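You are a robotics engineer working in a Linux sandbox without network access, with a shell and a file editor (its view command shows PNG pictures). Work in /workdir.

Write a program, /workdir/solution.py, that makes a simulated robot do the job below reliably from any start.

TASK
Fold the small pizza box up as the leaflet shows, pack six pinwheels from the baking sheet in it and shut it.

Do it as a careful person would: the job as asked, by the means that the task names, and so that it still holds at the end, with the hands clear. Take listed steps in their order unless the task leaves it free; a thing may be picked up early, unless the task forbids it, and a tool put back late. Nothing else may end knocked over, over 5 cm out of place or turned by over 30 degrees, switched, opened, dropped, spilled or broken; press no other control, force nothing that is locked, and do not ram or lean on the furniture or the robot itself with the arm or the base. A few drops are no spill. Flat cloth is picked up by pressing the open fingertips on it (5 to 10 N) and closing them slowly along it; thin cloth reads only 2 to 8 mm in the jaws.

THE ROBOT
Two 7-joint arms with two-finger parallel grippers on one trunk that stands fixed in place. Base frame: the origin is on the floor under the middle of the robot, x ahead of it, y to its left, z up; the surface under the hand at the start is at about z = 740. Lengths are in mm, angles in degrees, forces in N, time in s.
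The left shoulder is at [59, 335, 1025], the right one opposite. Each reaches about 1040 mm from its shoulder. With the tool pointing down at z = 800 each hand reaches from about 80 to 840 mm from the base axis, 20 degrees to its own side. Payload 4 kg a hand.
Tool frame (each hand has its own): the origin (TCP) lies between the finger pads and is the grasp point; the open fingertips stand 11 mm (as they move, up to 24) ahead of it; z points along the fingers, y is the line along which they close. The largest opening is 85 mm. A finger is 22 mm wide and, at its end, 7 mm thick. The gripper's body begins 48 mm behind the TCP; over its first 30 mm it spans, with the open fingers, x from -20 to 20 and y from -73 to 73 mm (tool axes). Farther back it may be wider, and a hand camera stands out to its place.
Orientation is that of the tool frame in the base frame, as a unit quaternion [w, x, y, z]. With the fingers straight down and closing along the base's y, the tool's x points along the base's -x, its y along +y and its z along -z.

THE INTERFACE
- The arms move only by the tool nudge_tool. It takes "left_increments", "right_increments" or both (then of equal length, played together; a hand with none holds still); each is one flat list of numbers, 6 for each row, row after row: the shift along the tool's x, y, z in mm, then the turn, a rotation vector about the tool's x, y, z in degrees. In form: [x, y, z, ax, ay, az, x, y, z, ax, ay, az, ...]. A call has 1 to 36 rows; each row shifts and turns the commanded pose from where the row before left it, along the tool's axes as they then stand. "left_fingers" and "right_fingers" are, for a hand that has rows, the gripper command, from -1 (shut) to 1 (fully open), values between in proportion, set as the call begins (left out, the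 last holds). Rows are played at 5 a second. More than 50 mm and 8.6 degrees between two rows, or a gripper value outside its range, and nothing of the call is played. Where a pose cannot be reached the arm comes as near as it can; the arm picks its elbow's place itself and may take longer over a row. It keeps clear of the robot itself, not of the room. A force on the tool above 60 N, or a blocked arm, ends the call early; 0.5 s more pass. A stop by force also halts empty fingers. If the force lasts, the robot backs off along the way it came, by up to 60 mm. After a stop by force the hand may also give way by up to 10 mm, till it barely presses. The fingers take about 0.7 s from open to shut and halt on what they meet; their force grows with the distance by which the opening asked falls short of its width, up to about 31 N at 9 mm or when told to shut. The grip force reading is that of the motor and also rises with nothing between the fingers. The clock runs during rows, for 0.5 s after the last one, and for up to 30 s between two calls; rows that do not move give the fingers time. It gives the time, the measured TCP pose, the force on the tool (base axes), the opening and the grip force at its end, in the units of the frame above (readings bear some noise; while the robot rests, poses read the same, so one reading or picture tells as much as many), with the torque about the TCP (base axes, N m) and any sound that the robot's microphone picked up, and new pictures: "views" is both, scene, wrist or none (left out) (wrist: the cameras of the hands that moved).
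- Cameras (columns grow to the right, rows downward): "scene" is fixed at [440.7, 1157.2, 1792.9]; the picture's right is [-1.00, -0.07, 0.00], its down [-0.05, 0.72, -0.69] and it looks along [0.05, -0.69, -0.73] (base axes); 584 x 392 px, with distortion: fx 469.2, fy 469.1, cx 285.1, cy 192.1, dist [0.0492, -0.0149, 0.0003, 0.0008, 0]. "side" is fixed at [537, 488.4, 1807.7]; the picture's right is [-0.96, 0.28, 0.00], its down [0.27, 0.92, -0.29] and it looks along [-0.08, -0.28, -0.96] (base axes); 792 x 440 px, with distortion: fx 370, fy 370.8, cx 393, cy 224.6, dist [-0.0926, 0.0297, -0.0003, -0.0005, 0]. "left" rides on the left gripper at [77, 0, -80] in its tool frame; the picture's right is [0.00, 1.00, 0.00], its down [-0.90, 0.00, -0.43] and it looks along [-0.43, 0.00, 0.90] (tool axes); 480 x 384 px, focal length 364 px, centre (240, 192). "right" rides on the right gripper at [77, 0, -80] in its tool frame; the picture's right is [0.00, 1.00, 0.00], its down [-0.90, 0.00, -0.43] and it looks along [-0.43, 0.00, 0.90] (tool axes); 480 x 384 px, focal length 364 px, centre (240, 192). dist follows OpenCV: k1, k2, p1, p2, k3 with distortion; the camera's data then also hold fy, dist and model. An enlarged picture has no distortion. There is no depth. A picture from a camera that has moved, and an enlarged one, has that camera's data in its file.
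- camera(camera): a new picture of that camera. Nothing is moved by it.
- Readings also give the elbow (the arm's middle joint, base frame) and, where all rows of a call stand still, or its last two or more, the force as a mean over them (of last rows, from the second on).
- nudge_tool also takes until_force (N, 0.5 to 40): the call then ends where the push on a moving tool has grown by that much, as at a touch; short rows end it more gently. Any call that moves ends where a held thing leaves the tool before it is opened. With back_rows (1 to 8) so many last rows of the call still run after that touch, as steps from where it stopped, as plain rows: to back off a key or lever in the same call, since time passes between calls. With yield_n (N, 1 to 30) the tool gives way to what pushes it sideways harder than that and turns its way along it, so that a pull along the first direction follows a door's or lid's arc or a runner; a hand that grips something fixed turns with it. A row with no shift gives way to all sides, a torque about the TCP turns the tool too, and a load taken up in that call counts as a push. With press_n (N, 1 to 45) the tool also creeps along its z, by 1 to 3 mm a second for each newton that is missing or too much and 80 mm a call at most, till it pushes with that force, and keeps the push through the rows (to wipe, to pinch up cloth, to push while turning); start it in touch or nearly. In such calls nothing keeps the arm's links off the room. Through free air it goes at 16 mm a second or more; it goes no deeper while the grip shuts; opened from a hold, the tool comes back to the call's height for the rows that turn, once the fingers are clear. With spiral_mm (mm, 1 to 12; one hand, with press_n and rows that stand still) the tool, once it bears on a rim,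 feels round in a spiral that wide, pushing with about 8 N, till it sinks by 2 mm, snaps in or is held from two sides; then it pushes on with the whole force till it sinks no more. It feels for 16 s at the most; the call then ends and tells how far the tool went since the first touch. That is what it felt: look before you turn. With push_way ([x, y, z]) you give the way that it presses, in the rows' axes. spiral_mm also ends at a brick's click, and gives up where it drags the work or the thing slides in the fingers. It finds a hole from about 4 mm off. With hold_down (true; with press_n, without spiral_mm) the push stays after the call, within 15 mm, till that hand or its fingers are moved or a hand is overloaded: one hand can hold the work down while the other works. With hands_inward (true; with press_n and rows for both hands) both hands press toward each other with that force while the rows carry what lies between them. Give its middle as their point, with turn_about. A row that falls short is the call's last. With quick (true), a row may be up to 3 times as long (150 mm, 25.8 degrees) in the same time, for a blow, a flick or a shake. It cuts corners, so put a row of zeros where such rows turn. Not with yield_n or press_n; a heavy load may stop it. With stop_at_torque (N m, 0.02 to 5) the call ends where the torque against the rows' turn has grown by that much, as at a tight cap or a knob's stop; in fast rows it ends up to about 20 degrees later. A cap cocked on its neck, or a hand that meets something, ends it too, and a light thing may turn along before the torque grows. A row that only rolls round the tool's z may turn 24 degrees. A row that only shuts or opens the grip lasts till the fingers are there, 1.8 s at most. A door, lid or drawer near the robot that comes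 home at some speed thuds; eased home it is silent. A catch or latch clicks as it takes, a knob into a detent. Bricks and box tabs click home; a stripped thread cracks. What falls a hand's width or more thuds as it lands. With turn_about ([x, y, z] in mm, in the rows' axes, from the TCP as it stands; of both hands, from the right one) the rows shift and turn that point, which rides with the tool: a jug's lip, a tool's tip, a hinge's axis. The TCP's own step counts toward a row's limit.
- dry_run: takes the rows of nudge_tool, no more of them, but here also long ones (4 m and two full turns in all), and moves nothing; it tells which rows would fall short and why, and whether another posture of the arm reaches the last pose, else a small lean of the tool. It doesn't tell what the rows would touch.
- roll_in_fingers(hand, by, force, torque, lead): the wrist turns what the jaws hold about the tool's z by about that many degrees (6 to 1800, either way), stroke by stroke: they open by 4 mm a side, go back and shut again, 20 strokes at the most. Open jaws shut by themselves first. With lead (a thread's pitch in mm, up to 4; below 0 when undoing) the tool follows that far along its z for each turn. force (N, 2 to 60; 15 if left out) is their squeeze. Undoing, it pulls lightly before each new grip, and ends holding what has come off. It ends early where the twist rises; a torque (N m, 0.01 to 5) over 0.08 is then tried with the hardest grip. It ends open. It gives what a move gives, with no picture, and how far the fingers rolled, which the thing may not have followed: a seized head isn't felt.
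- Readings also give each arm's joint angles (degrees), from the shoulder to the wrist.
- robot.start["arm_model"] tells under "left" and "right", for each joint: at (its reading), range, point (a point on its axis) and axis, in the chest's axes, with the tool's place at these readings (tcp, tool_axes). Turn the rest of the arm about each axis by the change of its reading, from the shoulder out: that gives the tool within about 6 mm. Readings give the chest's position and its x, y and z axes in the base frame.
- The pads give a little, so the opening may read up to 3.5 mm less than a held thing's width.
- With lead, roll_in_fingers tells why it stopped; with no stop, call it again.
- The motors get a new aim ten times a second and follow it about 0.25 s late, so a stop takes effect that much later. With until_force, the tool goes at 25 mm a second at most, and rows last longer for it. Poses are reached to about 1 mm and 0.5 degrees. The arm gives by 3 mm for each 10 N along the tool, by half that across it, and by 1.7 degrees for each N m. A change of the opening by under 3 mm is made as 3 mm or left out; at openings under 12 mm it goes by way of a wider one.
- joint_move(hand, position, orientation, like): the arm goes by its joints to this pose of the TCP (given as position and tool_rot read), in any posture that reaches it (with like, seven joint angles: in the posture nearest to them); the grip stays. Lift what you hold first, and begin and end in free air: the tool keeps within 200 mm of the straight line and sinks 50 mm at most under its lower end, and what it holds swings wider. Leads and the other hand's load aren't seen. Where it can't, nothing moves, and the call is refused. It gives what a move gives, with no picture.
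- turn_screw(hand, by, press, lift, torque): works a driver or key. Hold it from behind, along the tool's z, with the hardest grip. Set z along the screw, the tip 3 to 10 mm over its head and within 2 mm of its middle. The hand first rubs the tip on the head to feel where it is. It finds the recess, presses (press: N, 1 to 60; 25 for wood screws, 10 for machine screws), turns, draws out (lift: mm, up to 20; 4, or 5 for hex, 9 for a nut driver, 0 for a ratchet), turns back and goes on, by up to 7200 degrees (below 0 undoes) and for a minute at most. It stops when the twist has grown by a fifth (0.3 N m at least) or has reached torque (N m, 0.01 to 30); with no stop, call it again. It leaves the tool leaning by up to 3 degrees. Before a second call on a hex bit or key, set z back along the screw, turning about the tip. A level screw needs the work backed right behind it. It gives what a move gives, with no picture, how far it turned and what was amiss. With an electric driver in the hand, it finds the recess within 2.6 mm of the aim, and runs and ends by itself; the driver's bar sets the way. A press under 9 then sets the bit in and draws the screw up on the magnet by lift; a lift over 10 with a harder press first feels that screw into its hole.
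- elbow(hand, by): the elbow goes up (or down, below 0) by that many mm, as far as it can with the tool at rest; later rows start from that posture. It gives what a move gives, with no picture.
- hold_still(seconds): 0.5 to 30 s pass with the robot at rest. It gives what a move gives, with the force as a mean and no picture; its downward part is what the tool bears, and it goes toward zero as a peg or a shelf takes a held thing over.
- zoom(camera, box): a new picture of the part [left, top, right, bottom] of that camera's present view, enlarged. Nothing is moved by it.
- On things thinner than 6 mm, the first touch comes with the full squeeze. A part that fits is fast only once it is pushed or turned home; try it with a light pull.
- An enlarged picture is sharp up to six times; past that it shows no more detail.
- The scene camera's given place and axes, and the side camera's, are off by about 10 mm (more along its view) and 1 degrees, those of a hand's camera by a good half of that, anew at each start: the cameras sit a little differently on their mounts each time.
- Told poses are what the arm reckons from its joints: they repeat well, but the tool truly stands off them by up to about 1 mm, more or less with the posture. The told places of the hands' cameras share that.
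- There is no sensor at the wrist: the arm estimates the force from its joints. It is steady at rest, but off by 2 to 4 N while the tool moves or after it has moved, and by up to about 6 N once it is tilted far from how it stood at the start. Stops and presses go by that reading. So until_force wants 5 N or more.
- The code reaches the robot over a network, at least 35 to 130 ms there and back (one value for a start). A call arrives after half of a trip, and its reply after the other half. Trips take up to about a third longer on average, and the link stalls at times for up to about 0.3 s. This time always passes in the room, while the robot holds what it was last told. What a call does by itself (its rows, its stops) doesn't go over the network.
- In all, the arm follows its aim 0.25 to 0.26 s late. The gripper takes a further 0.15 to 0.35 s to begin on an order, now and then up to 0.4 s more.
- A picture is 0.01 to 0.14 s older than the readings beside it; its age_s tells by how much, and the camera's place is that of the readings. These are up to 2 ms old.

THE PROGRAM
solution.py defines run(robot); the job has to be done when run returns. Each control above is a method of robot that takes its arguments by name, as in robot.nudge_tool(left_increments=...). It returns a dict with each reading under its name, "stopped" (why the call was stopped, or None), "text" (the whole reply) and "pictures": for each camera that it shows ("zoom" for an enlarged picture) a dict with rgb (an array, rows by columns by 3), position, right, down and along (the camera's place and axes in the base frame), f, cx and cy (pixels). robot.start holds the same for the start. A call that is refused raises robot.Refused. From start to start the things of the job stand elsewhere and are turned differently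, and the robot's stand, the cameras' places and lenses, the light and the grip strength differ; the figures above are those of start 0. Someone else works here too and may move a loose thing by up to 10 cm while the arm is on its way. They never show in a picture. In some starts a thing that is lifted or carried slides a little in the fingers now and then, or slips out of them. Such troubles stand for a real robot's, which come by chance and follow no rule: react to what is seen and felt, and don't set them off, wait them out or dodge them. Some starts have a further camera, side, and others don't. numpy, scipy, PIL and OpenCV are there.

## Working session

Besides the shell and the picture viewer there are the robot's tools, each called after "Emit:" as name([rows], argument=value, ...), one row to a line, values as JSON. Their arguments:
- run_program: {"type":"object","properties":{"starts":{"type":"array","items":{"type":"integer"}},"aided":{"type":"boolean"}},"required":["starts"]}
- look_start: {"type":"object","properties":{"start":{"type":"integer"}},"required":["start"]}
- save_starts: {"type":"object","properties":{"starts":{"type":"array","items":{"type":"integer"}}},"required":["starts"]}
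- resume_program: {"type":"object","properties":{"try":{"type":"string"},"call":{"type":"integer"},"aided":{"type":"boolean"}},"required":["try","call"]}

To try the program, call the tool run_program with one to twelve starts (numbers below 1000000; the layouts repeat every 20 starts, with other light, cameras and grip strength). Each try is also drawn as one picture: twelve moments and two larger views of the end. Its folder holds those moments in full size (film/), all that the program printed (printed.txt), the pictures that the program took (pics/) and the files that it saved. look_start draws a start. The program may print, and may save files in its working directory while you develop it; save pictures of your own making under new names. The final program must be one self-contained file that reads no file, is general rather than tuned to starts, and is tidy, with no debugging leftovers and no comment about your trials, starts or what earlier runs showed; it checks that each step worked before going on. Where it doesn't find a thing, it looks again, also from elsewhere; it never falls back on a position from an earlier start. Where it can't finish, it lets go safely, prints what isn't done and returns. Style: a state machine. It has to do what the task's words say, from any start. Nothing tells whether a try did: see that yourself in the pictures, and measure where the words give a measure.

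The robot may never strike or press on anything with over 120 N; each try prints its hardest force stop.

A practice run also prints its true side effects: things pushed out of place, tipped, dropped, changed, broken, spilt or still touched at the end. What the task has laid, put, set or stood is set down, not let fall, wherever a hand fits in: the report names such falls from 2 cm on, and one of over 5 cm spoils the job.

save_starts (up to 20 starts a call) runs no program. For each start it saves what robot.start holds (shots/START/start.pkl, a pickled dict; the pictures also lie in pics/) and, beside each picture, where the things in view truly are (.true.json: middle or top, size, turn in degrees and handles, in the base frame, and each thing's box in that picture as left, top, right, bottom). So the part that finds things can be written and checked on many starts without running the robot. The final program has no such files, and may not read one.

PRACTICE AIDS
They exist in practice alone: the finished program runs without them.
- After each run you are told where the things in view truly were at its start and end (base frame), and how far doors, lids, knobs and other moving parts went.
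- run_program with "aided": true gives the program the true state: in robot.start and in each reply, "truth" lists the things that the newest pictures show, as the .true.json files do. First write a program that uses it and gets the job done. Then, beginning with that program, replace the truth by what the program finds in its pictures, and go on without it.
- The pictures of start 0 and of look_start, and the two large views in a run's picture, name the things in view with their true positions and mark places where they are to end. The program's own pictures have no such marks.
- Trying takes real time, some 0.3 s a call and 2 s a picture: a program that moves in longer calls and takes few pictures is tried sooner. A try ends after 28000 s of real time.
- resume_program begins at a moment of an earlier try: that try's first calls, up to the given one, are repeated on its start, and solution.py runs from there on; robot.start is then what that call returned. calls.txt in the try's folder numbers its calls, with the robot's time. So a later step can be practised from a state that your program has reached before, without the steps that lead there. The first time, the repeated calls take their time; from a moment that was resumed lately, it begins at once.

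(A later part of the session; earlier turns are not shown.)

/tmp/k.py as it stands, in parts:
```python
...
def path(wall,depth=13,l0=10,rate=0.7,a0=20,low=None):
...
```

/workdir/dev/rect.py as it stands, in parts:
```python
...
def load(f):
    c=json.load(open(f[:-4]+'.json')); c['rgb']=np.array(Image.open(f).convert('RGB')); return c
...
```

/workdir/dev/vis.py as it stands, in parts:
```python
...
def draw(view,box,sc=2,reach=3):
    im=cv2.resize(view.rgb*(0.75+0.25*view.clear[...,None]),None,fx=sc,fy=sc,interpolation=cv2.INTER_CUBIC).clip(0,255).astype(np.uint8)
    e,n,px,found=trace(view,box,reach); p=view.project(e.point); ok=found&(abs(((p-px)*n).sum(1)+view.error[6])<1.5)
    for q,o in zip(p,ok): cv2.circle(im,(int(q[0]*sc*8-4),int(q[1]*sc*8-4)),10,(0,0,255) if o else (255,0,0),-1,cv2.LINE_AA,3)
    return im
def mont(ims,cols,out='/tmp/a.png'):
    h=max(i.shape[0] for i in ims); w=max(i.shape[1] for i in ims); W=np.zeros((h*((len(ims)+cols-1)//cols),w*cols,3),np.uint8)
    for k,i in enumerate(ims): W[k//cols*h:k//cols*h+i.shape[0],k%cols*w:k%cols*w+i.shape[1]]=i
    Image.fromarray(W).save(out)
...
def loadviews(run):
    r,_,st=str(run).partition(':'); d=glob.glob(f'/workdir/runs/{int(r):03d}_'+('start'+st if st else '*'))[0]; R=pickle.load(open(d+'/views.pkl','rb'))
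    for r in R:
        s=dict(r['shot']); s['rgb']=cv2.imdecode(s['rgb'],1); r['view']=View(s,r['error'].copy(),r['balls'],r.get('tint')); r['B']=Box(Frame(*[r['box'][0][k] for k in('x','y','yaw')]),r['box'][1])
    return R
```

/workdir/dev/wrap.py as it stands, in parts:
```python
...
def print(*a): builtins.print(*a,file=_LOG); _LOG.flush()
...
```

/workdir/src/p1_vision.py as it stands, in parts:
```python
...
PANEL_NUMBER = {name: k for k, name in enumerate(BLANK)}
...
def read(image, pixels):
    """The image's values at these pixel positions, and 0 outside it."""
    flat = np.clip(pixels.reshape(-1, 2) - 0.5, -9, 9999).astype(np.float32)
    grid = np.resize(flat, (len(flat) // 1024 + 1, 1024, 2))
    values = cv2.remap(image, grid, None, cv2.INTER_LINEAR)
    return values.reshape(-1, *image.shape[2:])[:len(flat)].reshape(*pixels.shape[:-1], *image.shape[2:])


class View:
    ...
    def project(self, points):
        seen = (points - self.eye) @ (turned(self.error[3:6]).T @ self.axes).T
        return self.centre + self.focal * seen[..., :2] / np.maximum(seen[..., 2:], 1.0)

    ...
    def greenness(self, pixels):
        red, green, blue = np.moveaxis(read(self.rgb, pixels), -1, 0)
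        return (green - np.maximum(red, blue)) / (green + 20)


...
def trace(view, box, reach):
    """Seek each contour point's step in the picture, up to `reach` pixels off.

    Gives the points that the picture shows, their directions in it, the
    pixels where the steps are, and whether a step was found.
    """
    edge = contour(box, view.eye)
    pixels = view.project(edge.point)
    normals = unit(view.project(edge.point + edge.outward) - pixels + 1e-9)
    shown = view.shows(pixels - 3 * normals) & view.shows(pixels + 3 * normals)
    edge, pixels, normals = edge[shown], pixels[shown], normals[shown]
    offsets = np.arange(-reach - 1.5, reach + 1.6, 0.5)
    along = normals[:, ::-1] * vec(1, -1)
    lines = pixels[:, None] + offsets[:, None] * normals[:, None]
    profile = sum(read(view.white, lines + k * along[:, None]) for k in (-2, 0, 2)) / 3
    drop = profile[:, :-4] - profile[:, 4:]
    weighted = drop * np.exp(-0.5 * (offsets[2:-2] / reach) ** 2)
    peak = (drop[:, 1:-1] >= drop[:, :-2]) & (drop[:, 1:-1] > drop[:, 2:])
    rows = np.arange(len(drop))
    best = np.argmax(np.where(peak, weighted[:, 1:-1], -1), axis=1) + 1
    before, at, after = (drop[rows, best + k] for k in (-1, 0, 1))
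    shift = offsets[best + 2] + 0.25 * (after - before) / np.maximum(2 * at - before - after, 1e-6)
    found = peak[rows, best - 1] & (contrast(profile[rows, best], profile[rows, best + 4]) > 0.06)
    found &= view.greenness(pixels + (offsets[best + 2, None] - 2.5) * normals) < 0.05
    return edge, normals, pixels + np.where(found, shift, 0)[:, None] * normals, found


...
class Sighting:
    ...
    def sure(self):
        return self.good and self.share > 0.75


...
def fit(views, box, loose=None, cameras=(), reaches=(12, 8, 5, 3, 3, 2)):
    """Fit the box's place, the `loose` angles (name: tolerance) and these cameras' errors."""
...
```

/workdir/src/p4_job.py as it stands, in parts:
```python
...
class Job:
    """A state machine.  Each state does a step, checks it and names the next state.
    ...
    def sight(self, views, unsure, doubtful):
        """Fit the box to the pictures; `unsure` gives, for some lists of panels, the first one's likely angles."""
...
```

```bash
cd /workdir; ls -d runs/08[67]_* | wc -l; for i in $(seq 1 56); do [ -f /tmp/bash_jobs.1000/97eb58ea635a/rc ] && break; sleep 10; done; python3 -c "
import pickle
n=pickle.load(open('/tmp/new.pkl','rb')); print(len(n), sorted({r['run'] for r in n}))"
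```

```text
12
481 ['84:105', '86:122', '86:124', '87:114', '87:115', '87:116', '87:117', '87:118', '87:119', '87:120', '87:121', '87:123', '87:130']
```

```bash
cd /workdir; for i in $(seq 1 56); do [ -f /tmp/bash_jobs.1000/97eb58ea635a/rc ] && break; sleep 10; done; cat > /tmp/cmp.py <<'E'
import pickle, numpy as np, collections
o=pickle.load(open('/tmp/old.pkl','rb')); n=pickle.load(open('/tmp/new.pkl','rb'))
m=min(len(o),len(n)); print(len(o),len(n), len({r['run'] for r in n}))
by=collections.defaultdict(list)
for a,b in zip(o[:m],n[:m]):
    assert (a['run'],a['i'])==(b['run'],b['i'])
    by[a['st']].append((a,b))
for s,L in by.items():
    def errs(k):
        return [abs(v[0]-v[1]) for p in L for v in p[k]['ang'].values() if v[1] is not None] or [0]
    def psh(k):
        return [v[2] for p in L for v in p[k]['ang'].values()] or [1]
    df=[np.hypot(a['frame'][0]-b['frame'][0],a['frame'][1]-b['frame'][1]) for a,b in L]
    print(f"{s:16s} n={len(L):3d} share min {min(a['share'] for a,b in L):.2f}->{min(b['share'] for a,b in L):.2f} med {np.median([a['share'] for a,b in L]):.2f}->{np.median([b['share'] for a,b in L]):.2f} spr {max(a['spread'] for a,b in L):.2f}->{max(b['spread'] for a,b in L):.2f} ang {max(errs(0)):.1f}->{max(errs(1)):.1f} psh {min(psh(0)):.2f}->{min(psh(1)):.2f} df {max(df):.2f}")
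for name,R in (('old',o[:m]),('new',n[:m])):
    bad=[(r['run'],r['i'],r['st'],tuple(round(float(x),2) for x in r['moved'])) for r in R if r['moved'][2]>5]
    print(name,'moved wrong',len(bad),'of',m)
    for b in bad:
        if b[3][0]>0.6 and b[3][1]<1.5: print('   ',b)
    right=[r['moved'][0] for r in R if r['moved'][2]<=5]
    print('  right shares: <0.75',sum(x<0.75 for x in right),'<0.8',sum(x<0.8 for x in right), 'of',len(right))
E
python3 /tmp/cmp.py
```

```text
594 594 16
place_blank      n= 55 share min 0.92->0.92 med 1.00->1.00 spr 0.38->0.38 ang 0.0->0.0 psh 1.00->1.00 df 0.01
fold_sides       n= 99 share min 0.92->0.88 med 0.99->0.99 spr 0.57->0.60 ang 4.8->4.8 psh 1.00->0.75 df 0.04
fold_front_ears  n= 66 share min 0.85->0.85 med 0.95->0.95 spr 0.68->0.68 ang 70.5->70.5 psh 0.00->0.00 df 0.02
lift_front_wall  n= 65 share min 0.84->0.85 med 0.91->0.92 spr 0.52->0.52 ang 2.1->2.1 psh 0.77->0.86 df 0.14
fold_back_ears   n= 81 share min 0.64->0.83 med 0.92->0.98 spr 0.44->0.44 ang 0.6->0.6 psh 0.00->0.00 df 0.03
fold_back_wall   n= 32 share min 0.84->0.89 med 0.92->0.94 spr 0.43->0.43 ang 0.0->0.0 psh 1.00->1.00 df 0.00
fold_lid_edges   n= 98 share min 0.75->0.79 med 0.87->0.91 spr 0.60->0.60 ang 0.0->0.0 psh 0.65->0.65 df 0.35
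shut_wings       n= 16 share min 0.62->0.70 med 0.85->0.91 spr 0.62->0.62 ang 0.0->0.0 psh 0.94->0.98 df 0.05
inspect_wings    n= 16 share min 0.91->0.96 med 0.97->0.99 spr 0.39->0.39 ang 5.4->5.4 psh 1.00->1.00 df 0.00
pack             n= 66 share min 0.70->0.85 med 0.83->0.91 spr 0.56->0.56 ang 0.0->0.0 psh 1.00->1.00 df 0.00
old moved wrong 173 of 594
    ('87:114', 32, 'fold_back_ears', (0.63, 0.66, 65.46, 80.55))
    ('87:115', 32, 'fold_back_ears', (0.74, 0.57, 62.47, 96.49))
    ('87:115', 34, 'fold_back_ears', (0.65, 0.79, 53.64, 153.1))
    ('87:117', 11, 'fold_sides', (0.85, 0.93, 51.45, 17.28))
    ('87:117', 31, 'fold_back_ears', (0.62, 0.71, 95.59, 224.36))
    ('87:118', 30, 'fold_back_ears', (0.75, 0.51, 62.48, 80.86))
    ('87:119', 12, 'fold_sides', (0.83, 0.73, 35.87, 54.44))
    ('87:121', 33, 'fold_back_ears', (0.64, 0.66, 90.91, 39.28))
    ('87:130', 14, 'fold_sides', (0.82, 1.2, 66.59, 20.09))
    ('84:105', 36, 'fold_back_ears', (0.62, 0.77, 57.38, 115.29))
    ('84:106', 33, 'fold_back_ears', (0.79, 1.43, 195.01, 135.45))
    ('84:111', 13, 'fold_sides', (0.78, 0.92, 37.74, 21.68))
    ('84:111', 31, 'fold_back_ears', (0.76, 0.49, 67.22, 128.22))
    ('84:111', 33, 'fold_back_ears', (0.65, 0.58, 91.13, 180.55))
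    ('84:112', 30, 'fold_back_ears', (0.7, 0.57, 66.81, 135.53))
    ('84:112', 31, 'fold_back_ears', (0.71, 0.61, 194.51, 134.06))
  right shares: <0.75 4 <0.8 11 of 421
new moved wrong 160 of 594
    ('86:124', 28, 'lift_front_wall', (0.63, 0.94, 14.38, 80.46))
    ('87:114', 32, 'fold_back_ears', (0.7, 0.66, 65.45, 80.6))
    ('87:115', 34, 'fold_back_ears', (0.66, 0.79, 53.64, 153.1))
    ('87:118', 30, 'fold_back_ears', (0.78, 0.51, 62.48, 80.86))
    ('87:119', 17, 'fold_sides', (0.77, 0.94, 6.6, 76.97))
    ('84:105', 36, 'fold_back_ears', (0.69, 0.77, 57.38, 115.29))
    ('84:106', 33, 'fold_back_ears', (0.79, 1.43, 194.99, 135.45))
    ('84:111', 31, 'fold_back_ears', (0.81, 0.49, 67.22, 128.22))
    ('84:112', 30, 'fold_back_ears', (0.76, 0.57, 66.81, 135.53))
    ('84:112', 31, 'fold_back_ears', (0.74, 0.61, 194.51, 134.06))
  right shares: <0.75 2 <0.8 4 of 434
```

```bash
cd /workdir; python3 - <<'E'
import pickle, numpy as np
o=pickle.load(open('/tmp/old.pkl','rb')); n=pickle.load(open('/tmp/new.pkl','rb'))
for a,b in zip(o,n):
    pa=[v[2] for v in a['ang'].values()]; pb=[v[2] for v in b['ang'].values()]
    if b['share']<a['share']-0.005 or any(y<x-0.01 for x,y in zip(pa,pb)) or b['share']<0.83 or any(x<0.4 for x in pb): print(a['run'],a['i'],a['st'],round(a['share'],2),round(b['share'],2),{k:(round(v[0]),v[1],round(v[2],2),round(b['ang'][k][2],2)) for k,v in a['ang'].items()})
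E
sed -n 70,135p src/p1_vision.py; grep -n "tints" src/*.py; cat dev/vis.py | head -60
```

```text
86:122 16 fold_sides 0.99 0.99 {'far side': (84, 83.8, np.float64(1.0), np.float64(1.0))}
86:122 25 lift_front_wall 0.94 0.93 {'wall top': (0, None, np.float64(1.0), np.float64(1.0)), 'front wall': (0, -0.0, np.float64(1.0), np.float64(1.0))}
86:122 44 fold_lid_edges 0.77 0.8 {'flap': (51, None, np.float64(0.65), np.float64(0.65))}
86:124 41 fold_lid_edges 0.8 0.81 {'flap': (56, None, np.float64(0.79), np.float64(0.76))}
87:114 14 fold_sides 0.99 0.98 {'far side': (84, 84.4, np.float64(1.0), np.float64(1.0))}
87:114 25 lift_front_wall 0.93 0.93 {'wall top': (7, None, np.float64(1.0), np.float64(1.0)), 'front wall': (1, -0.0, np.float64(1.0), np.float64(1.0))}
87:114 41 fold_lid_edges 0.77 0.82 {'flap': (-2, None, np.float64(1.0), np.float64(1.0))}
87:114 42 fold_lid_edges 0.75 0.79 {'flap': (69, None, np.float64(0.81), np.float64(0.81))}
87:115 44 fold_lid_edges 0.89 0.92 {'flap': (68, None, np.float64(0.99), np.float64(0.96))}
87:116 15 fold_sides 0.99 0.99 {'far side': (84, 84.2, np.float64(1.0), np.float64(1.0))}
87:117 13 fold_sides 0.99 0.98 {'far side': (84, 83.7, np.float64(1.0), np.float64(1.0))}
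87:117 17 fold_front_ears 0.94 0.93 {}
87:117 24 lift_front_wall 0.92 0.92 {'wall top': (15, None, np.float64(1.0), np.float64(1.0)), 'front wall': (2, 0.3, np.float64(1.0), np.float64(1.0))}
87:118 14 fold_sides 0.99 0.99 {'far side': (84, 84.1, np.float64(1.0), np.float64(1.0))}
87:120 81 shut_wings 0.62 0.7 {'back wall': (32, None, np.float64(0.94), np.float64(1.0))}
87:121 15 fold_sides 0.98 0.97 {'far side': (83, 83.3, np.float64(1.0), np.float64(1.0))}
87:121 18 fold_sides 0.96 0.88 {'near side': (84, 84.0, np.float64(1.0), np.float64(0.75))}
87:121 19 fold_front_ears 0.96 0.93 {}
87:121 20 fold_front_ears 1.0 0.97 {}
87:121 21 fold_front_ears 0.97 0.96 {}
87:121 22 fold_front_ears 0.97 0.96 {}
87:121 24 lift_front_wall 0.94 0.93 {'wall top': (2, None, np.float64(1.0), np.float64(1.0)), 'front wall': (0, 0.0, np.float64(1.0), np.float64(1.0))}
87:121 26 lift_front_wall 0.94 0.94 {'wall top': (16, None, np.float64(1.0), np.float64(1.0)), 'front wall': (2, 0.4, np.float64(1.0), np.float64(1.0))}
87:121 30 lift_front_wall 0.91 0.9 {'wall top': (58, None, np.float64(0.91), np.float64(0.89)), 'front wall': (17, 17.1, np.float64(1.0), np.float64(1.0))}
87:123 15 fold_sides 0.99 0.99 {'far side': (83, 83.0, np.float64(1.0), np.float64(1.0))}
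87:123 43 fold_lid_edges 0.84 0.86 {'flap': (67, None, np.float64(0.86), np.float64(0.85))}
87:130 16 fold_sides 0.98 0.97 {'far side': (82, 82.6, np.float64(1.0), np.float64(1.0))}
87:130 27 lift_front_wall 0.89 0.89 {'wall top': (14, None, np.float64(0.99), np.float64(0.99)), 'front wall': (2, 0.0, np.float64(0.99), np.float64(0.99))}
87:130 82 shut_wings 0.75 0.77 {'back wall': (32, None, np.float64(1.0), np.float64(1.0))}
84:105 20 fold_front_ears 0.94 0.95 {'near front ear': (98, 78.9, 0, 0)}
84:105 21 fold_front_ears 0.9 0.9 {'near front ear': (9, 78.9, np.float64(0.29), np.float64(0.29))}
84:105 33 fold_back_ears 0.94 0.98 {'far back ear': (0, None, np.float64(1.0), np.float64(0.94))}
84:105 35 fold_back_ears 0.9 0.94 {'near back ear': (40, None, 0, 0)}
84:106 14 fold_sides 0.99 0.98 {'far side': (84, 83.5, np.float64(1.0), np.float64(1.0))}
84:106 19 fold_front_ears 0.98 0.99 {'near front ear': (98, 80.0, 0, 0)}
84:106 20 fold_front_ears 0.9 0.9 {'near front ear': (10, 80.0, np.float64(0.29), np.float64(0.29))}
84:106 24 lift_front_wall 0.94 0.92 {'wall top': (0, None, np.float64(1.0), np.float64(1.0)), 'front wall': (1, 0.0, np.float64(1.0), np.float64(1.0))}
84:106 26 lift_front_wall 0.93 0.93 {'wall top': (3, None, np.float64(1.0), np.float64(1.0)), 'front wall': (1, 0.0, np.float64(1.0), np.float64(1.0))}
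84:106 28 lift_front_wall 0.93 0.92 {'wall top': (10, None, np.float64(1.0), np.float64(1.0)), 'front wall': (1, -0.0, np.float64(1.0), np.float64(1.0))}
84:106 34 fold_back_ears 0.94 0.99 {'far back ear': (0, None, np.float64(1.0), np.float64(0.94))}
84:106 46 fold_lid_edges 0.89 0.92 {'flap': (70, None, np.float64(0.99), np.float64(0.95))}
84:111 24 lift_front_wall 0.93 0.92 {'wall top': (0, None, np.float64(1.0), np.float64(1.0)), 'front wall': (0, 0.0, np.float64(1.0), np.float64(1.0))}
84:111 26 lift_front_wall 0.94 0.93 {'wall top': (7, None, np.float64(1.0), np.float64(1.0)), 'front wall': (1, -0.0, np.float64(1.0), np.float64(1.0))}
84:112 31 fold_back_ears 0.97 0.99 {'far back ear': (0, None, np.float64(1.0), np.float64(0.94))}

    `error` is the camera's calibration, shared by all its pictures: a shift and
    a turn in its own axes, and how many pixels bright things bloom.
    `robot` lists balls (middle, radius) that cover the arms.
    `tint` is the colour in which this camera shows white; if it is not known
    yet, the brightest part of the picture is taken for white card.
    """

    def __init__(self, picture, error, robot, tint=None):
        self.error = error
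        self.position = np.asarray(picture["position"], float)
        self.axes = unit(np.array([picture[k] for k in ("right", "down", "along")], float))
        self.focal, self.centre = picture["f"], vec(picture["cx"], picture["cy"])
        rgb = cv2.GaussianBlur(np.asarray(picture["rgb"], np.float32), (0, 0), 0.6)
        least = rgb.min(axis=2)
        brightest = np.maximum(rgb[least >= np.percentile(least, 92)].mean(axis=0), 1)
        self.tint = brightest / brightest.mean() if tint is None else tint
        self.rgb = rgb * (200 / brightest.mean() / self.tint)
        self.white = self.rgb.min(axis=2) - np.ptp(self.rgb, axis=2)
        rays = self.rays(np.indices(least.shape)[::-1, ::4, ::4].transpose(1, 2, 0) + 2.0)
        clear = np.ones(rays.shape[:2], np.float32)
        for middle, radius in robot:
            way = middle - self.eye
            if way @ way > (radius + 5) ** 2:
                clear[rays @ way > math.sqrt(way @ way - radius ** 2)] = 0
        self.clear = np.pad(np.kron(clear, np.ones((4, 4), np.float32))[4:-4, 4:-4], 4)

    @property
    def eye(self):
        return self.position + self.error[:3] @ self.axes

    def project(self, points):
        seen = (points - self.eye) @ (turned(self.error[3:6]).T @ self.axes).T
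        return self.centre + self.focal * seen[..., :2] / np.maximum(seen[..., 2:], 1.0)

    def rays(self, pixels):
        flat = (np.asarray(pixels, float) - self.centre) / self.focal
        return unit(np.concatenate([flat, np.ones_like(flat[..., :1])], -1) @ turned(self.error[3:6]).T @ self.axes)

    def ground(self, pixels, z):
        """Where the rays through these pixels reach the height z."""
        rays = self.rays(pixels)
        return self.eye + rays * (z - self.eye[2]) / np.minimum(rays[..., 2:], -1e-3)

    def shows(self, pixels):
        return read(self.clear, pixels) > 0.99

    def greenness(self, pixels):
        red, green, blue = np.moveaxis(read(self.rgb, pixels), -1, 0)
        return (green - np.maximum(red, blue)) / (green + 20)


@dataclass
class Contour:
    """Points of the box at which a picture should step from bright card to something darker."""
    panel: np.ndarray             # number of the panel
    flat: np.ndarray              # the point on the flat blank
    point: np.ndarray             # the point in the base frame
    outward: np.ndarray           # square to the edge and to the line of sight

    def __getitem__(self, chosen):
        return Contour(self.panel[chosen], self.flat[chosen], self.point[chosen], self.outward[chosen])

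    def moved(self, placings):
        return rotate_each(placings[0][self.panel], self.flat) + placings[1][self.panel]

src/p4_job.py:50:        self.errors, self.tints = {LEFT: np.zeros(7), RIGHT: np.zeros(7)}, {}
src/p4_job.py:96:        return View(shot, self.errors[hand], self.hands.balls(), self.tints.get(hand))
src/p4_job.py:157:        self.tints[hand] = np.median([view.tint for view in views], axis=0)
import json,glob,sys,time
from PIL import Image
for _p in ('p0_head','p1_vision'): exec(open(f'/workdir/src/{_p}.py').read())
def loadpic(f):
    c=json.load(open(f[:-4]+'.json')); c['rgb']=np.array(Image.open(f).convert('RGB')); return c
def draw(view,box,sc=2,reach=3):
    im=cv2.resize(view.rgb*(0.75+0.25*view.clear[...,None]),None,fx=sc,fy=sc,interpolation=cv2.INTER_CUBIC).clip(0,255).astype(np.uint8)
    e,n,px,found=trace(view,box,reach); p=view.project(e.point); ok=found&(abs(((p-px)*n).sum(1)+view.error[6])<1.5)
    for q,o in zip(p,ok): cv2.circle(im,(int(q[0]*sc*8-4),int(q[1]*sc*8-4)),10,(0,0,255) if o else (255,0,0),-1,cv2.LINE_AA,3)
    return im
def mont(ims,cols,out='/tmp/a.png'):
    h=max(i.shape[0] for i in ims); w=max(i.shape[1] for i in ims); W=np.zeros((h*((len(ims)+cols-1)//cols),w*cols,3),np.uint8)
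    for k,i in enumerate(ims): W[k//cols*h:k//cols*h+i.shape[0],k%cols*w:k%cols*w+i.shape[1]]=i
    Image.fromarray(W).save(out)
import pickle
def loadviews(run):
    r,_,st=str(run).partition(':'); d=glob.glob(f'/workdir/runs/{int(r):03d}_'+('start'+st if st else '*'))[0]; R=pickle.load(open(d+'/views.pkl','rb'))
    for r in R:
        s=dict(r['shot']); s['rgb']=cv2.imdecode(s['rgb'],1); r['view']=View(s,r['error'].copy(),r['balls'],r.get('tint')); r['B']=Box(Frame(*[r['box'][0][k] for k in('x','y','yaw')]),r['box'][1])
    return R
```

```bash
cd /workdir; cat > /tmp/g.py <<'E'
exec(open('/workdir/dev/vis.py').read())
for _p in ('p0_head','p1_vision','p1b_table','p1c_food','p2_hands','p3_fold','p4_job'): exec(open(f'/workdir/src/{_p}.py').read())
rows=[]
for d in sorted(glob.glob('/workdir/runs/08[467]_*')):
    import os
    if not os.path.exists(d+'/views.pkl'): continue
    run='%d:%s'%(int(d.split('/')[-1][:3]),d.split('start')[-1]); R=loadviews(run)
    worst=(0,None); tab=[]
    for i,r in enumerate(R):
        if 'unsure' not in r or i>46: continue
        v=r['view']; b=fit([v],r['B'],{},reaches=(12,8,5,3)).box
        e,n,px,found=trace(v,b,3); p=v.project(e.point); ok=(abs(((p-px)*n).sum(1)+v.error[6])<1.5)
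        g=v.greenness(p-2.5*n); go=v.greenness(p+7*n)
        tab.append(np.median(go))
        for k in np.unique(e.panel):
            m=(e.panel==k)
            name=[nm for nm,kk in PANEL_NUMBER.items() if kk==k][0]
            if m.sum()>=6 and name not in [x for u in r['unsure'] for x in u[0]]:
                q=np.median(g[m])
                if q>worst[0] and q<0.12: worst=(round(float(q),3),i,name)
    print(run,worst,'table',np.round(np.percentile(tab,[10,50,90]),2),flush=True)
E
timeout 560 python3 /tmp/g.py
```

```text
84:102 (0.004, 8, 'near back ear') table [0.01 0.1  0.12]
84:103 (0.017, 15, 'near back ear') table [0.07 0.1  0.12]
84:104 (0.026, 11, 'near back ear') table [0.11 0.12 0.12]
84:105 (0.013, 37, 'far back ear') table [0.1  0.11 0.13]
84:106 (0.012, 39, 'far back ear') table [0.09 0.11 0.12]
84:107 (0.017, 10, 'near back ear') table [0.1  0.11 0.13]
84:108 (0.015, 12, 'near back ear') table [0.09 0.11 0.12]
84:109 (0.007, 43, 'near back ear') table [0.1  0.11 0.12]
84:110 (0.008, 14, 'near back ear') table [0.08 0.12 0.12]
84:111 (0.045, 7, 'inner wall') table [0.09 0.12 0.12]
84:112 (0.022, 11, 'near back ear') table [0.1  0.11 0.12]
84:113 (0.024, 12, 'near back ear') table [0.09 0.11 0.12]
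86:122 (0.07, 36, 'near back ear') table [0.08 0.1  0.12]
86:124 (0.089, 33, 'near back ear') table [0.08 0.11 0.13]
87:114 (0.102, 34, 'near back ear') table [0.09 0.11 0.12]
87:115 (0.092, 36, 'near back ear') table [0.08 0.1  0.12]
87:116 (0.11, 35, 'near back ear') table [0.11 0.12 0.13]
87:117 (0.076, 33, 'near back ear') table [0.08 0.1  0.12]
87:118 (0.088, 34, 'near back ear') table [0.08 0.1  0.12]
87:119 (0.1, 34, 'near back ear') table [0.1  0.11 0.13]
87:120 (0.088, 35, 'near back ear') table [0.08 0.11 0.12]
87:121 (0.111, 22, 'far front ear') table [0.08 0.1  0.11]
87:123 (0.073, 35, 'near back ear') table [0.07 0.11 0.12]
87:130 (0.074, 36, 'near back ear') table [0.08 0.1  0.12]
```

```bash
cd /workdir; cat > /tmp/g2.py <<'E'
exec(open('/workdir/dev/vis.py').read())
for _p in ('p0_head','p1_vision','p1b_table','p1c_food','p2_hands','p3_fold','p4_job'): exec(open(f'/workdir/src/{_p}.py').read())
R=loadviews('87:121'); r=R[18]; J=Job.__new__(Job); J.box=r['B']; a=J.sight([r['view']],r['unsure'],[])
v=r['view']; e,n,px,found=trace(v,a.box,3); p=v.project(e.point)
print(np.round(v.greenness(p-2.5*n)[e.panel==PANEL_NUMBER['near side']],3)); print(np.round(v.greenness(p+7*n)[e.panel==PANEL_NUMBER['near side']],3)); print(v.tint)
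mont([draw(v,a.box)],1)
E
python3 /tmp/g2.py
```

```text
[0.04  0.043 0.045 0.044 0.039 0.042 0.043 0.046 0.045 0.047 0.048 0.047
 0.044 0.046 0.045 0.045 0.048 0.043 0.045 0.05  0.047 0.05  0.047 0.052
 0.049 0.052 0.05  0.047 0.049 0.055 0.051 0.047 0.052 0.051 0.045 0.046]
[0.045 0.046 0.043 0.041 0.048 0.056 0.056 0.058 0.06  0.062 0.068 0.07
 0.076 0.081 0.086 0.089 0.09  0.087 0.085 0.077 0.079 0.08  0.09  0.093
 0.098 0.094 0.091 0.094 0.092 0.088 0.083 0.081 0.079 0.08  0.077 0.076]
[0.9999944 1.0000049 1.000001 ]
```

View /tmp/a.png

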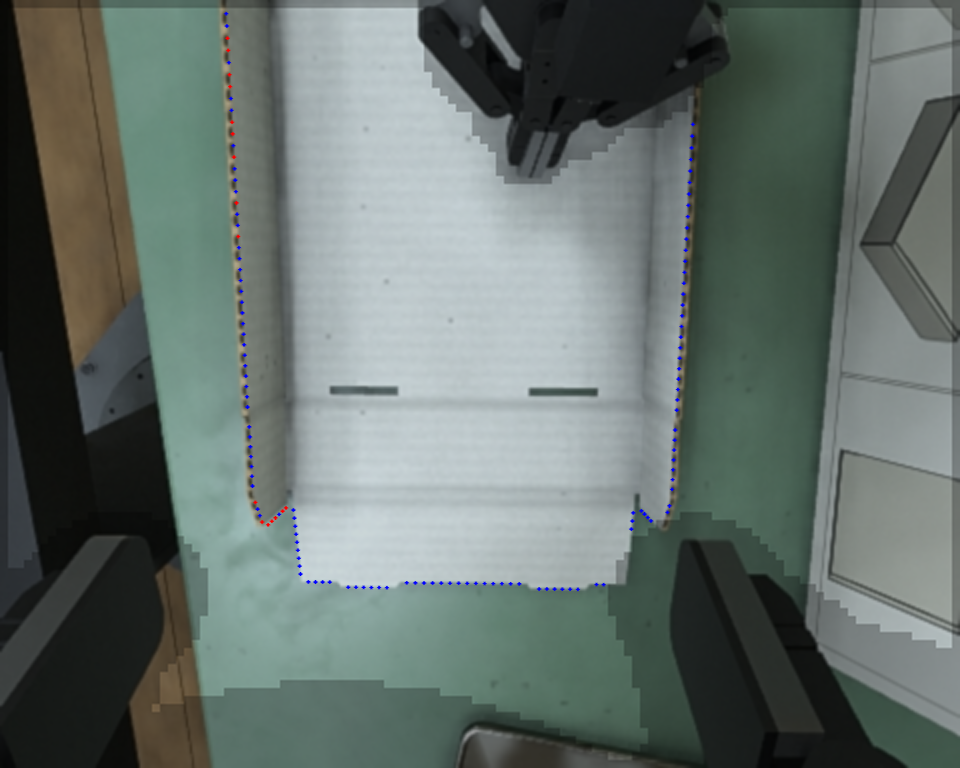

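```bash
cd /workdir; grep -l 4205 /tmp/*.py dev/*.py 2>/dev/null; ls -t /tmp/*.py | head; sed -i 's/\* normals) < 0.05$/* normals) < 0.07/; s/return self.good and self.share > 0.75/return self.good and self.share > 0.82/' src/p1_vision.py; diff /tmp/src_087/p1_vision.py src/p1_vision.py; for f in $(grep -l 4205 /tmp/*.py); do echo == $f; cat $f; done; nproc
```

```text
/tmp/r.py
/tmp/g2.py
/tmp/g.py
/tmp/cmp.py
/tmp/ev.py
/tmp/e.py
/tmp/s.py
/tmp/v.py
/tmp/r.py
/tmp/final_088.py
/tmp/t.py
116a117,120
>     def greenness(self, pixels):
>         red, green, blue = np.moveaxis(read(self.rgb, pixels), -1, 0)
>         return (green - np.maximum(red, blue)) / (green + 20)
> 
186a191
>     found &= view.greenness(pixels + (offsets[best + 2, None] - 2.5) * normals) < 0.07
189a195,201
> def in_shade(view, pixels, normals):
>     """Where shaded card stands against a table that is as bright, so that only the colour tells its edge."""
>     inner, outer = pixels - 2.5 * normals, pixels + 7 * normals
>     return ((view.greenness(inner) < 0.02) & (view.greenness(outer) > 0.03)
>             & (read(view.white, inner) < read(view.white, outer) + 15))
> 
> 
194c206
<     share: float                  # of the contour points in view, those that lie on a step
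---
>     share: float                  # of the contour points in view, those that the pictures bear out
201a214,217
>     @property
>     def sure(self):
>         return self.good and self.share > 0.82
> 
236a253,254
>     hit |= np.concatenate([in_shade(view, view.project(edge.point), normals)
>                            for view, (edge, normals, _, _) in zip(views, traces)])
== /tmp/r.py
exec(open('/workdir/dev/vis.py').read())
for _p in ('p1b_table','p1c_food','p2_hands','p3_fold','p4_job'): exec(open(f'/workdir/src/{_p}.py').read())
D='/workdir/runs/088_start4205/pics/%03d_left.png'
R=loadviews('84:105')
ref=[r for r in R if r['hand']=='left' and r['B'].angle('far back ear')<10 and r['B'].angle('front wall')>80]
print([(r['n']) for r in ref], ref[1]['box'])
def balls(s,gap=85):
    al,dn,ri=[np.array(s[k],float) for k in('along','down','right')]
    x=unit(-0.43*al-0.9*dn); z=unit(0.9*al-0.43*dn); rot=np.column_stack([x,ri,z]); pos=np.array(s['position'])-rot@vec(77,0,-80)
    half,depth=gap/2,tip_depth(gap); parts=[((0,0,-z),48) for z in range(75,311,30)]
    for s in(-1,1): parts+=[((0,s*(half+4),depth-6),14),((0,s*(half+7),depth-22),16),((0,s*(half+14),depth-42),22),((0,s*(30+half/3),-50),28)]
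    return [(pos+rot@vec(*a),r) for a,r in parts]
err=np.zeros(7)
def V_(n,tint=None,extra=[]):
    s=loadpic(D%n); return View(s,err,balls(s)+extra,tint)
cal=[V_(n) for n in(9,13,16,20)]
seen=fit(cal,Box(Frame(393,239,10)),cameras=[err],reaches=WIDE_REACHES); print(err.round(2),seen.box.frame,seen.share)
tint=np.median([v.tint for v in cal],axis=0)
J=Job.__new__(Job); J.box=Box(Frame(470,185,3),ref[1]['B'].angles)
s=J.sight([V_(277,tint)],(),()); print(s.box.frame,s.share,s.spread); J.box=s.box
rb=[(J.box.frame.world(ref[1]['B'].frame.local(m)),r) for m,r in ref[1]['balls'][len(ref[1]['balls'])//2:]]
for n in(283,293):
    v=V_(n,tint,rb); s=J.sight([v],(),['far back ear']); print(n,s.box.frame,s.share,s.spread,{k:round(x,2) for k,x in s.panel_shares.items()}, ear_angle(v,s.box,1,1))
    loose={name: 2.0 for name, angle in J.box.angles.items() if angle and angle != LOCKED.get(name)}
    e=replace(J.box,doubtful=['far back ear'])
    a=fit([v],e,loose,reaches=(12,8,5,8,5,3,3,2)); b=fit([v],search([v],e,135,36),loose,reaches=(12,8,5,8,5,3,3,2)); print(a.box.frame,a.share,b.box.frame,b.share)
    if n==283: J.box=replace(s.box,doubtful=())
mont([draw(v,a.box,1.5),draw(v,b.box,1.5)],2)
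2
```

```bash
cd /workdir; python3 /tmp/r.py 2>&1 | tail -8; (python3 /tmp/ev.py /workdir/src /tmp/new.pkl > /tmp/new.txt 2>&1 &) ; sleep 1
```

```text
[239, 245] ({'x': np.float64(444.1246265210476), 'y': np.float64(200.44204060767987), 'yaw': np.float64(1.5260880802615338)}, {'far side': 88.8, 'far front ear': 89.6, 'far back ear': np.float64(0.20719939816821367), 'near side': 88.8, 'near front ear': 89.6, 'near back ear': np.float64(-5.699862052089158), 'front wall': 89.5, 'wall top': 85.0, 'inner wall': 94.0})
[ 0.12  3.32 15.11  0.29  0.07  0.05 -0.11] Frame(x=np.float64(393.1140192523283), y=np.float64(239.3837421187125), yaw=np.float64(10.14430762112612)) 1.0
Frame(x=np.float64(462.95836390936233), y=np.float64(210.24105593891827), yaw=np.float64(4.382711352168639)) 0.9419354838709677 0.30581502369072483
283 Frame(x=np.float64(463.2493772522763), y=np.float64(211.991611531158), yaw=np.float64(4.2417610397969865)) 0.90625 0.3663983002474465 {'wall top': np.float64(1.0), 'near side': np.float64(0.77), 'near back ear': np.float64(0.83), 'far side': np.float64(1.0)} 0
Frame(x=np.float64(463.2532111965857), y=np.float64(211.9937743356656), yaw=np.float64(4.2470833080395245)) 0.90625 Frame(x=np.float64(354.15340734104444), y=np.float64(263.4407571923829), yaw=np.float64(6.018303148758729)) 0.16822429906542055
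293 Frame(x=np.float64(463.7393282481756), y=np.float64(211.66399891358716), yaw=np.float64(4.097049083874402)) 0.8976377952755905 0.36467166985149563 {'wall top': np.float64(1.0), 'near side': np.float64(0.74), 'near back ear': np.float64(0.83), 'far side': np.float64(1.0)} 84
Frame(x=np.float64(463.7375149968956), y=np.float64(211.66808339348492), yaw=np.float64(4.1003607943572655)) 0.8976377952755905 Frame(x=np.float64(373.0619660711123), y=np.float64(266.08439036438443), yaw=np.float64(5.068079018132479)) 0.10569105691056911
```

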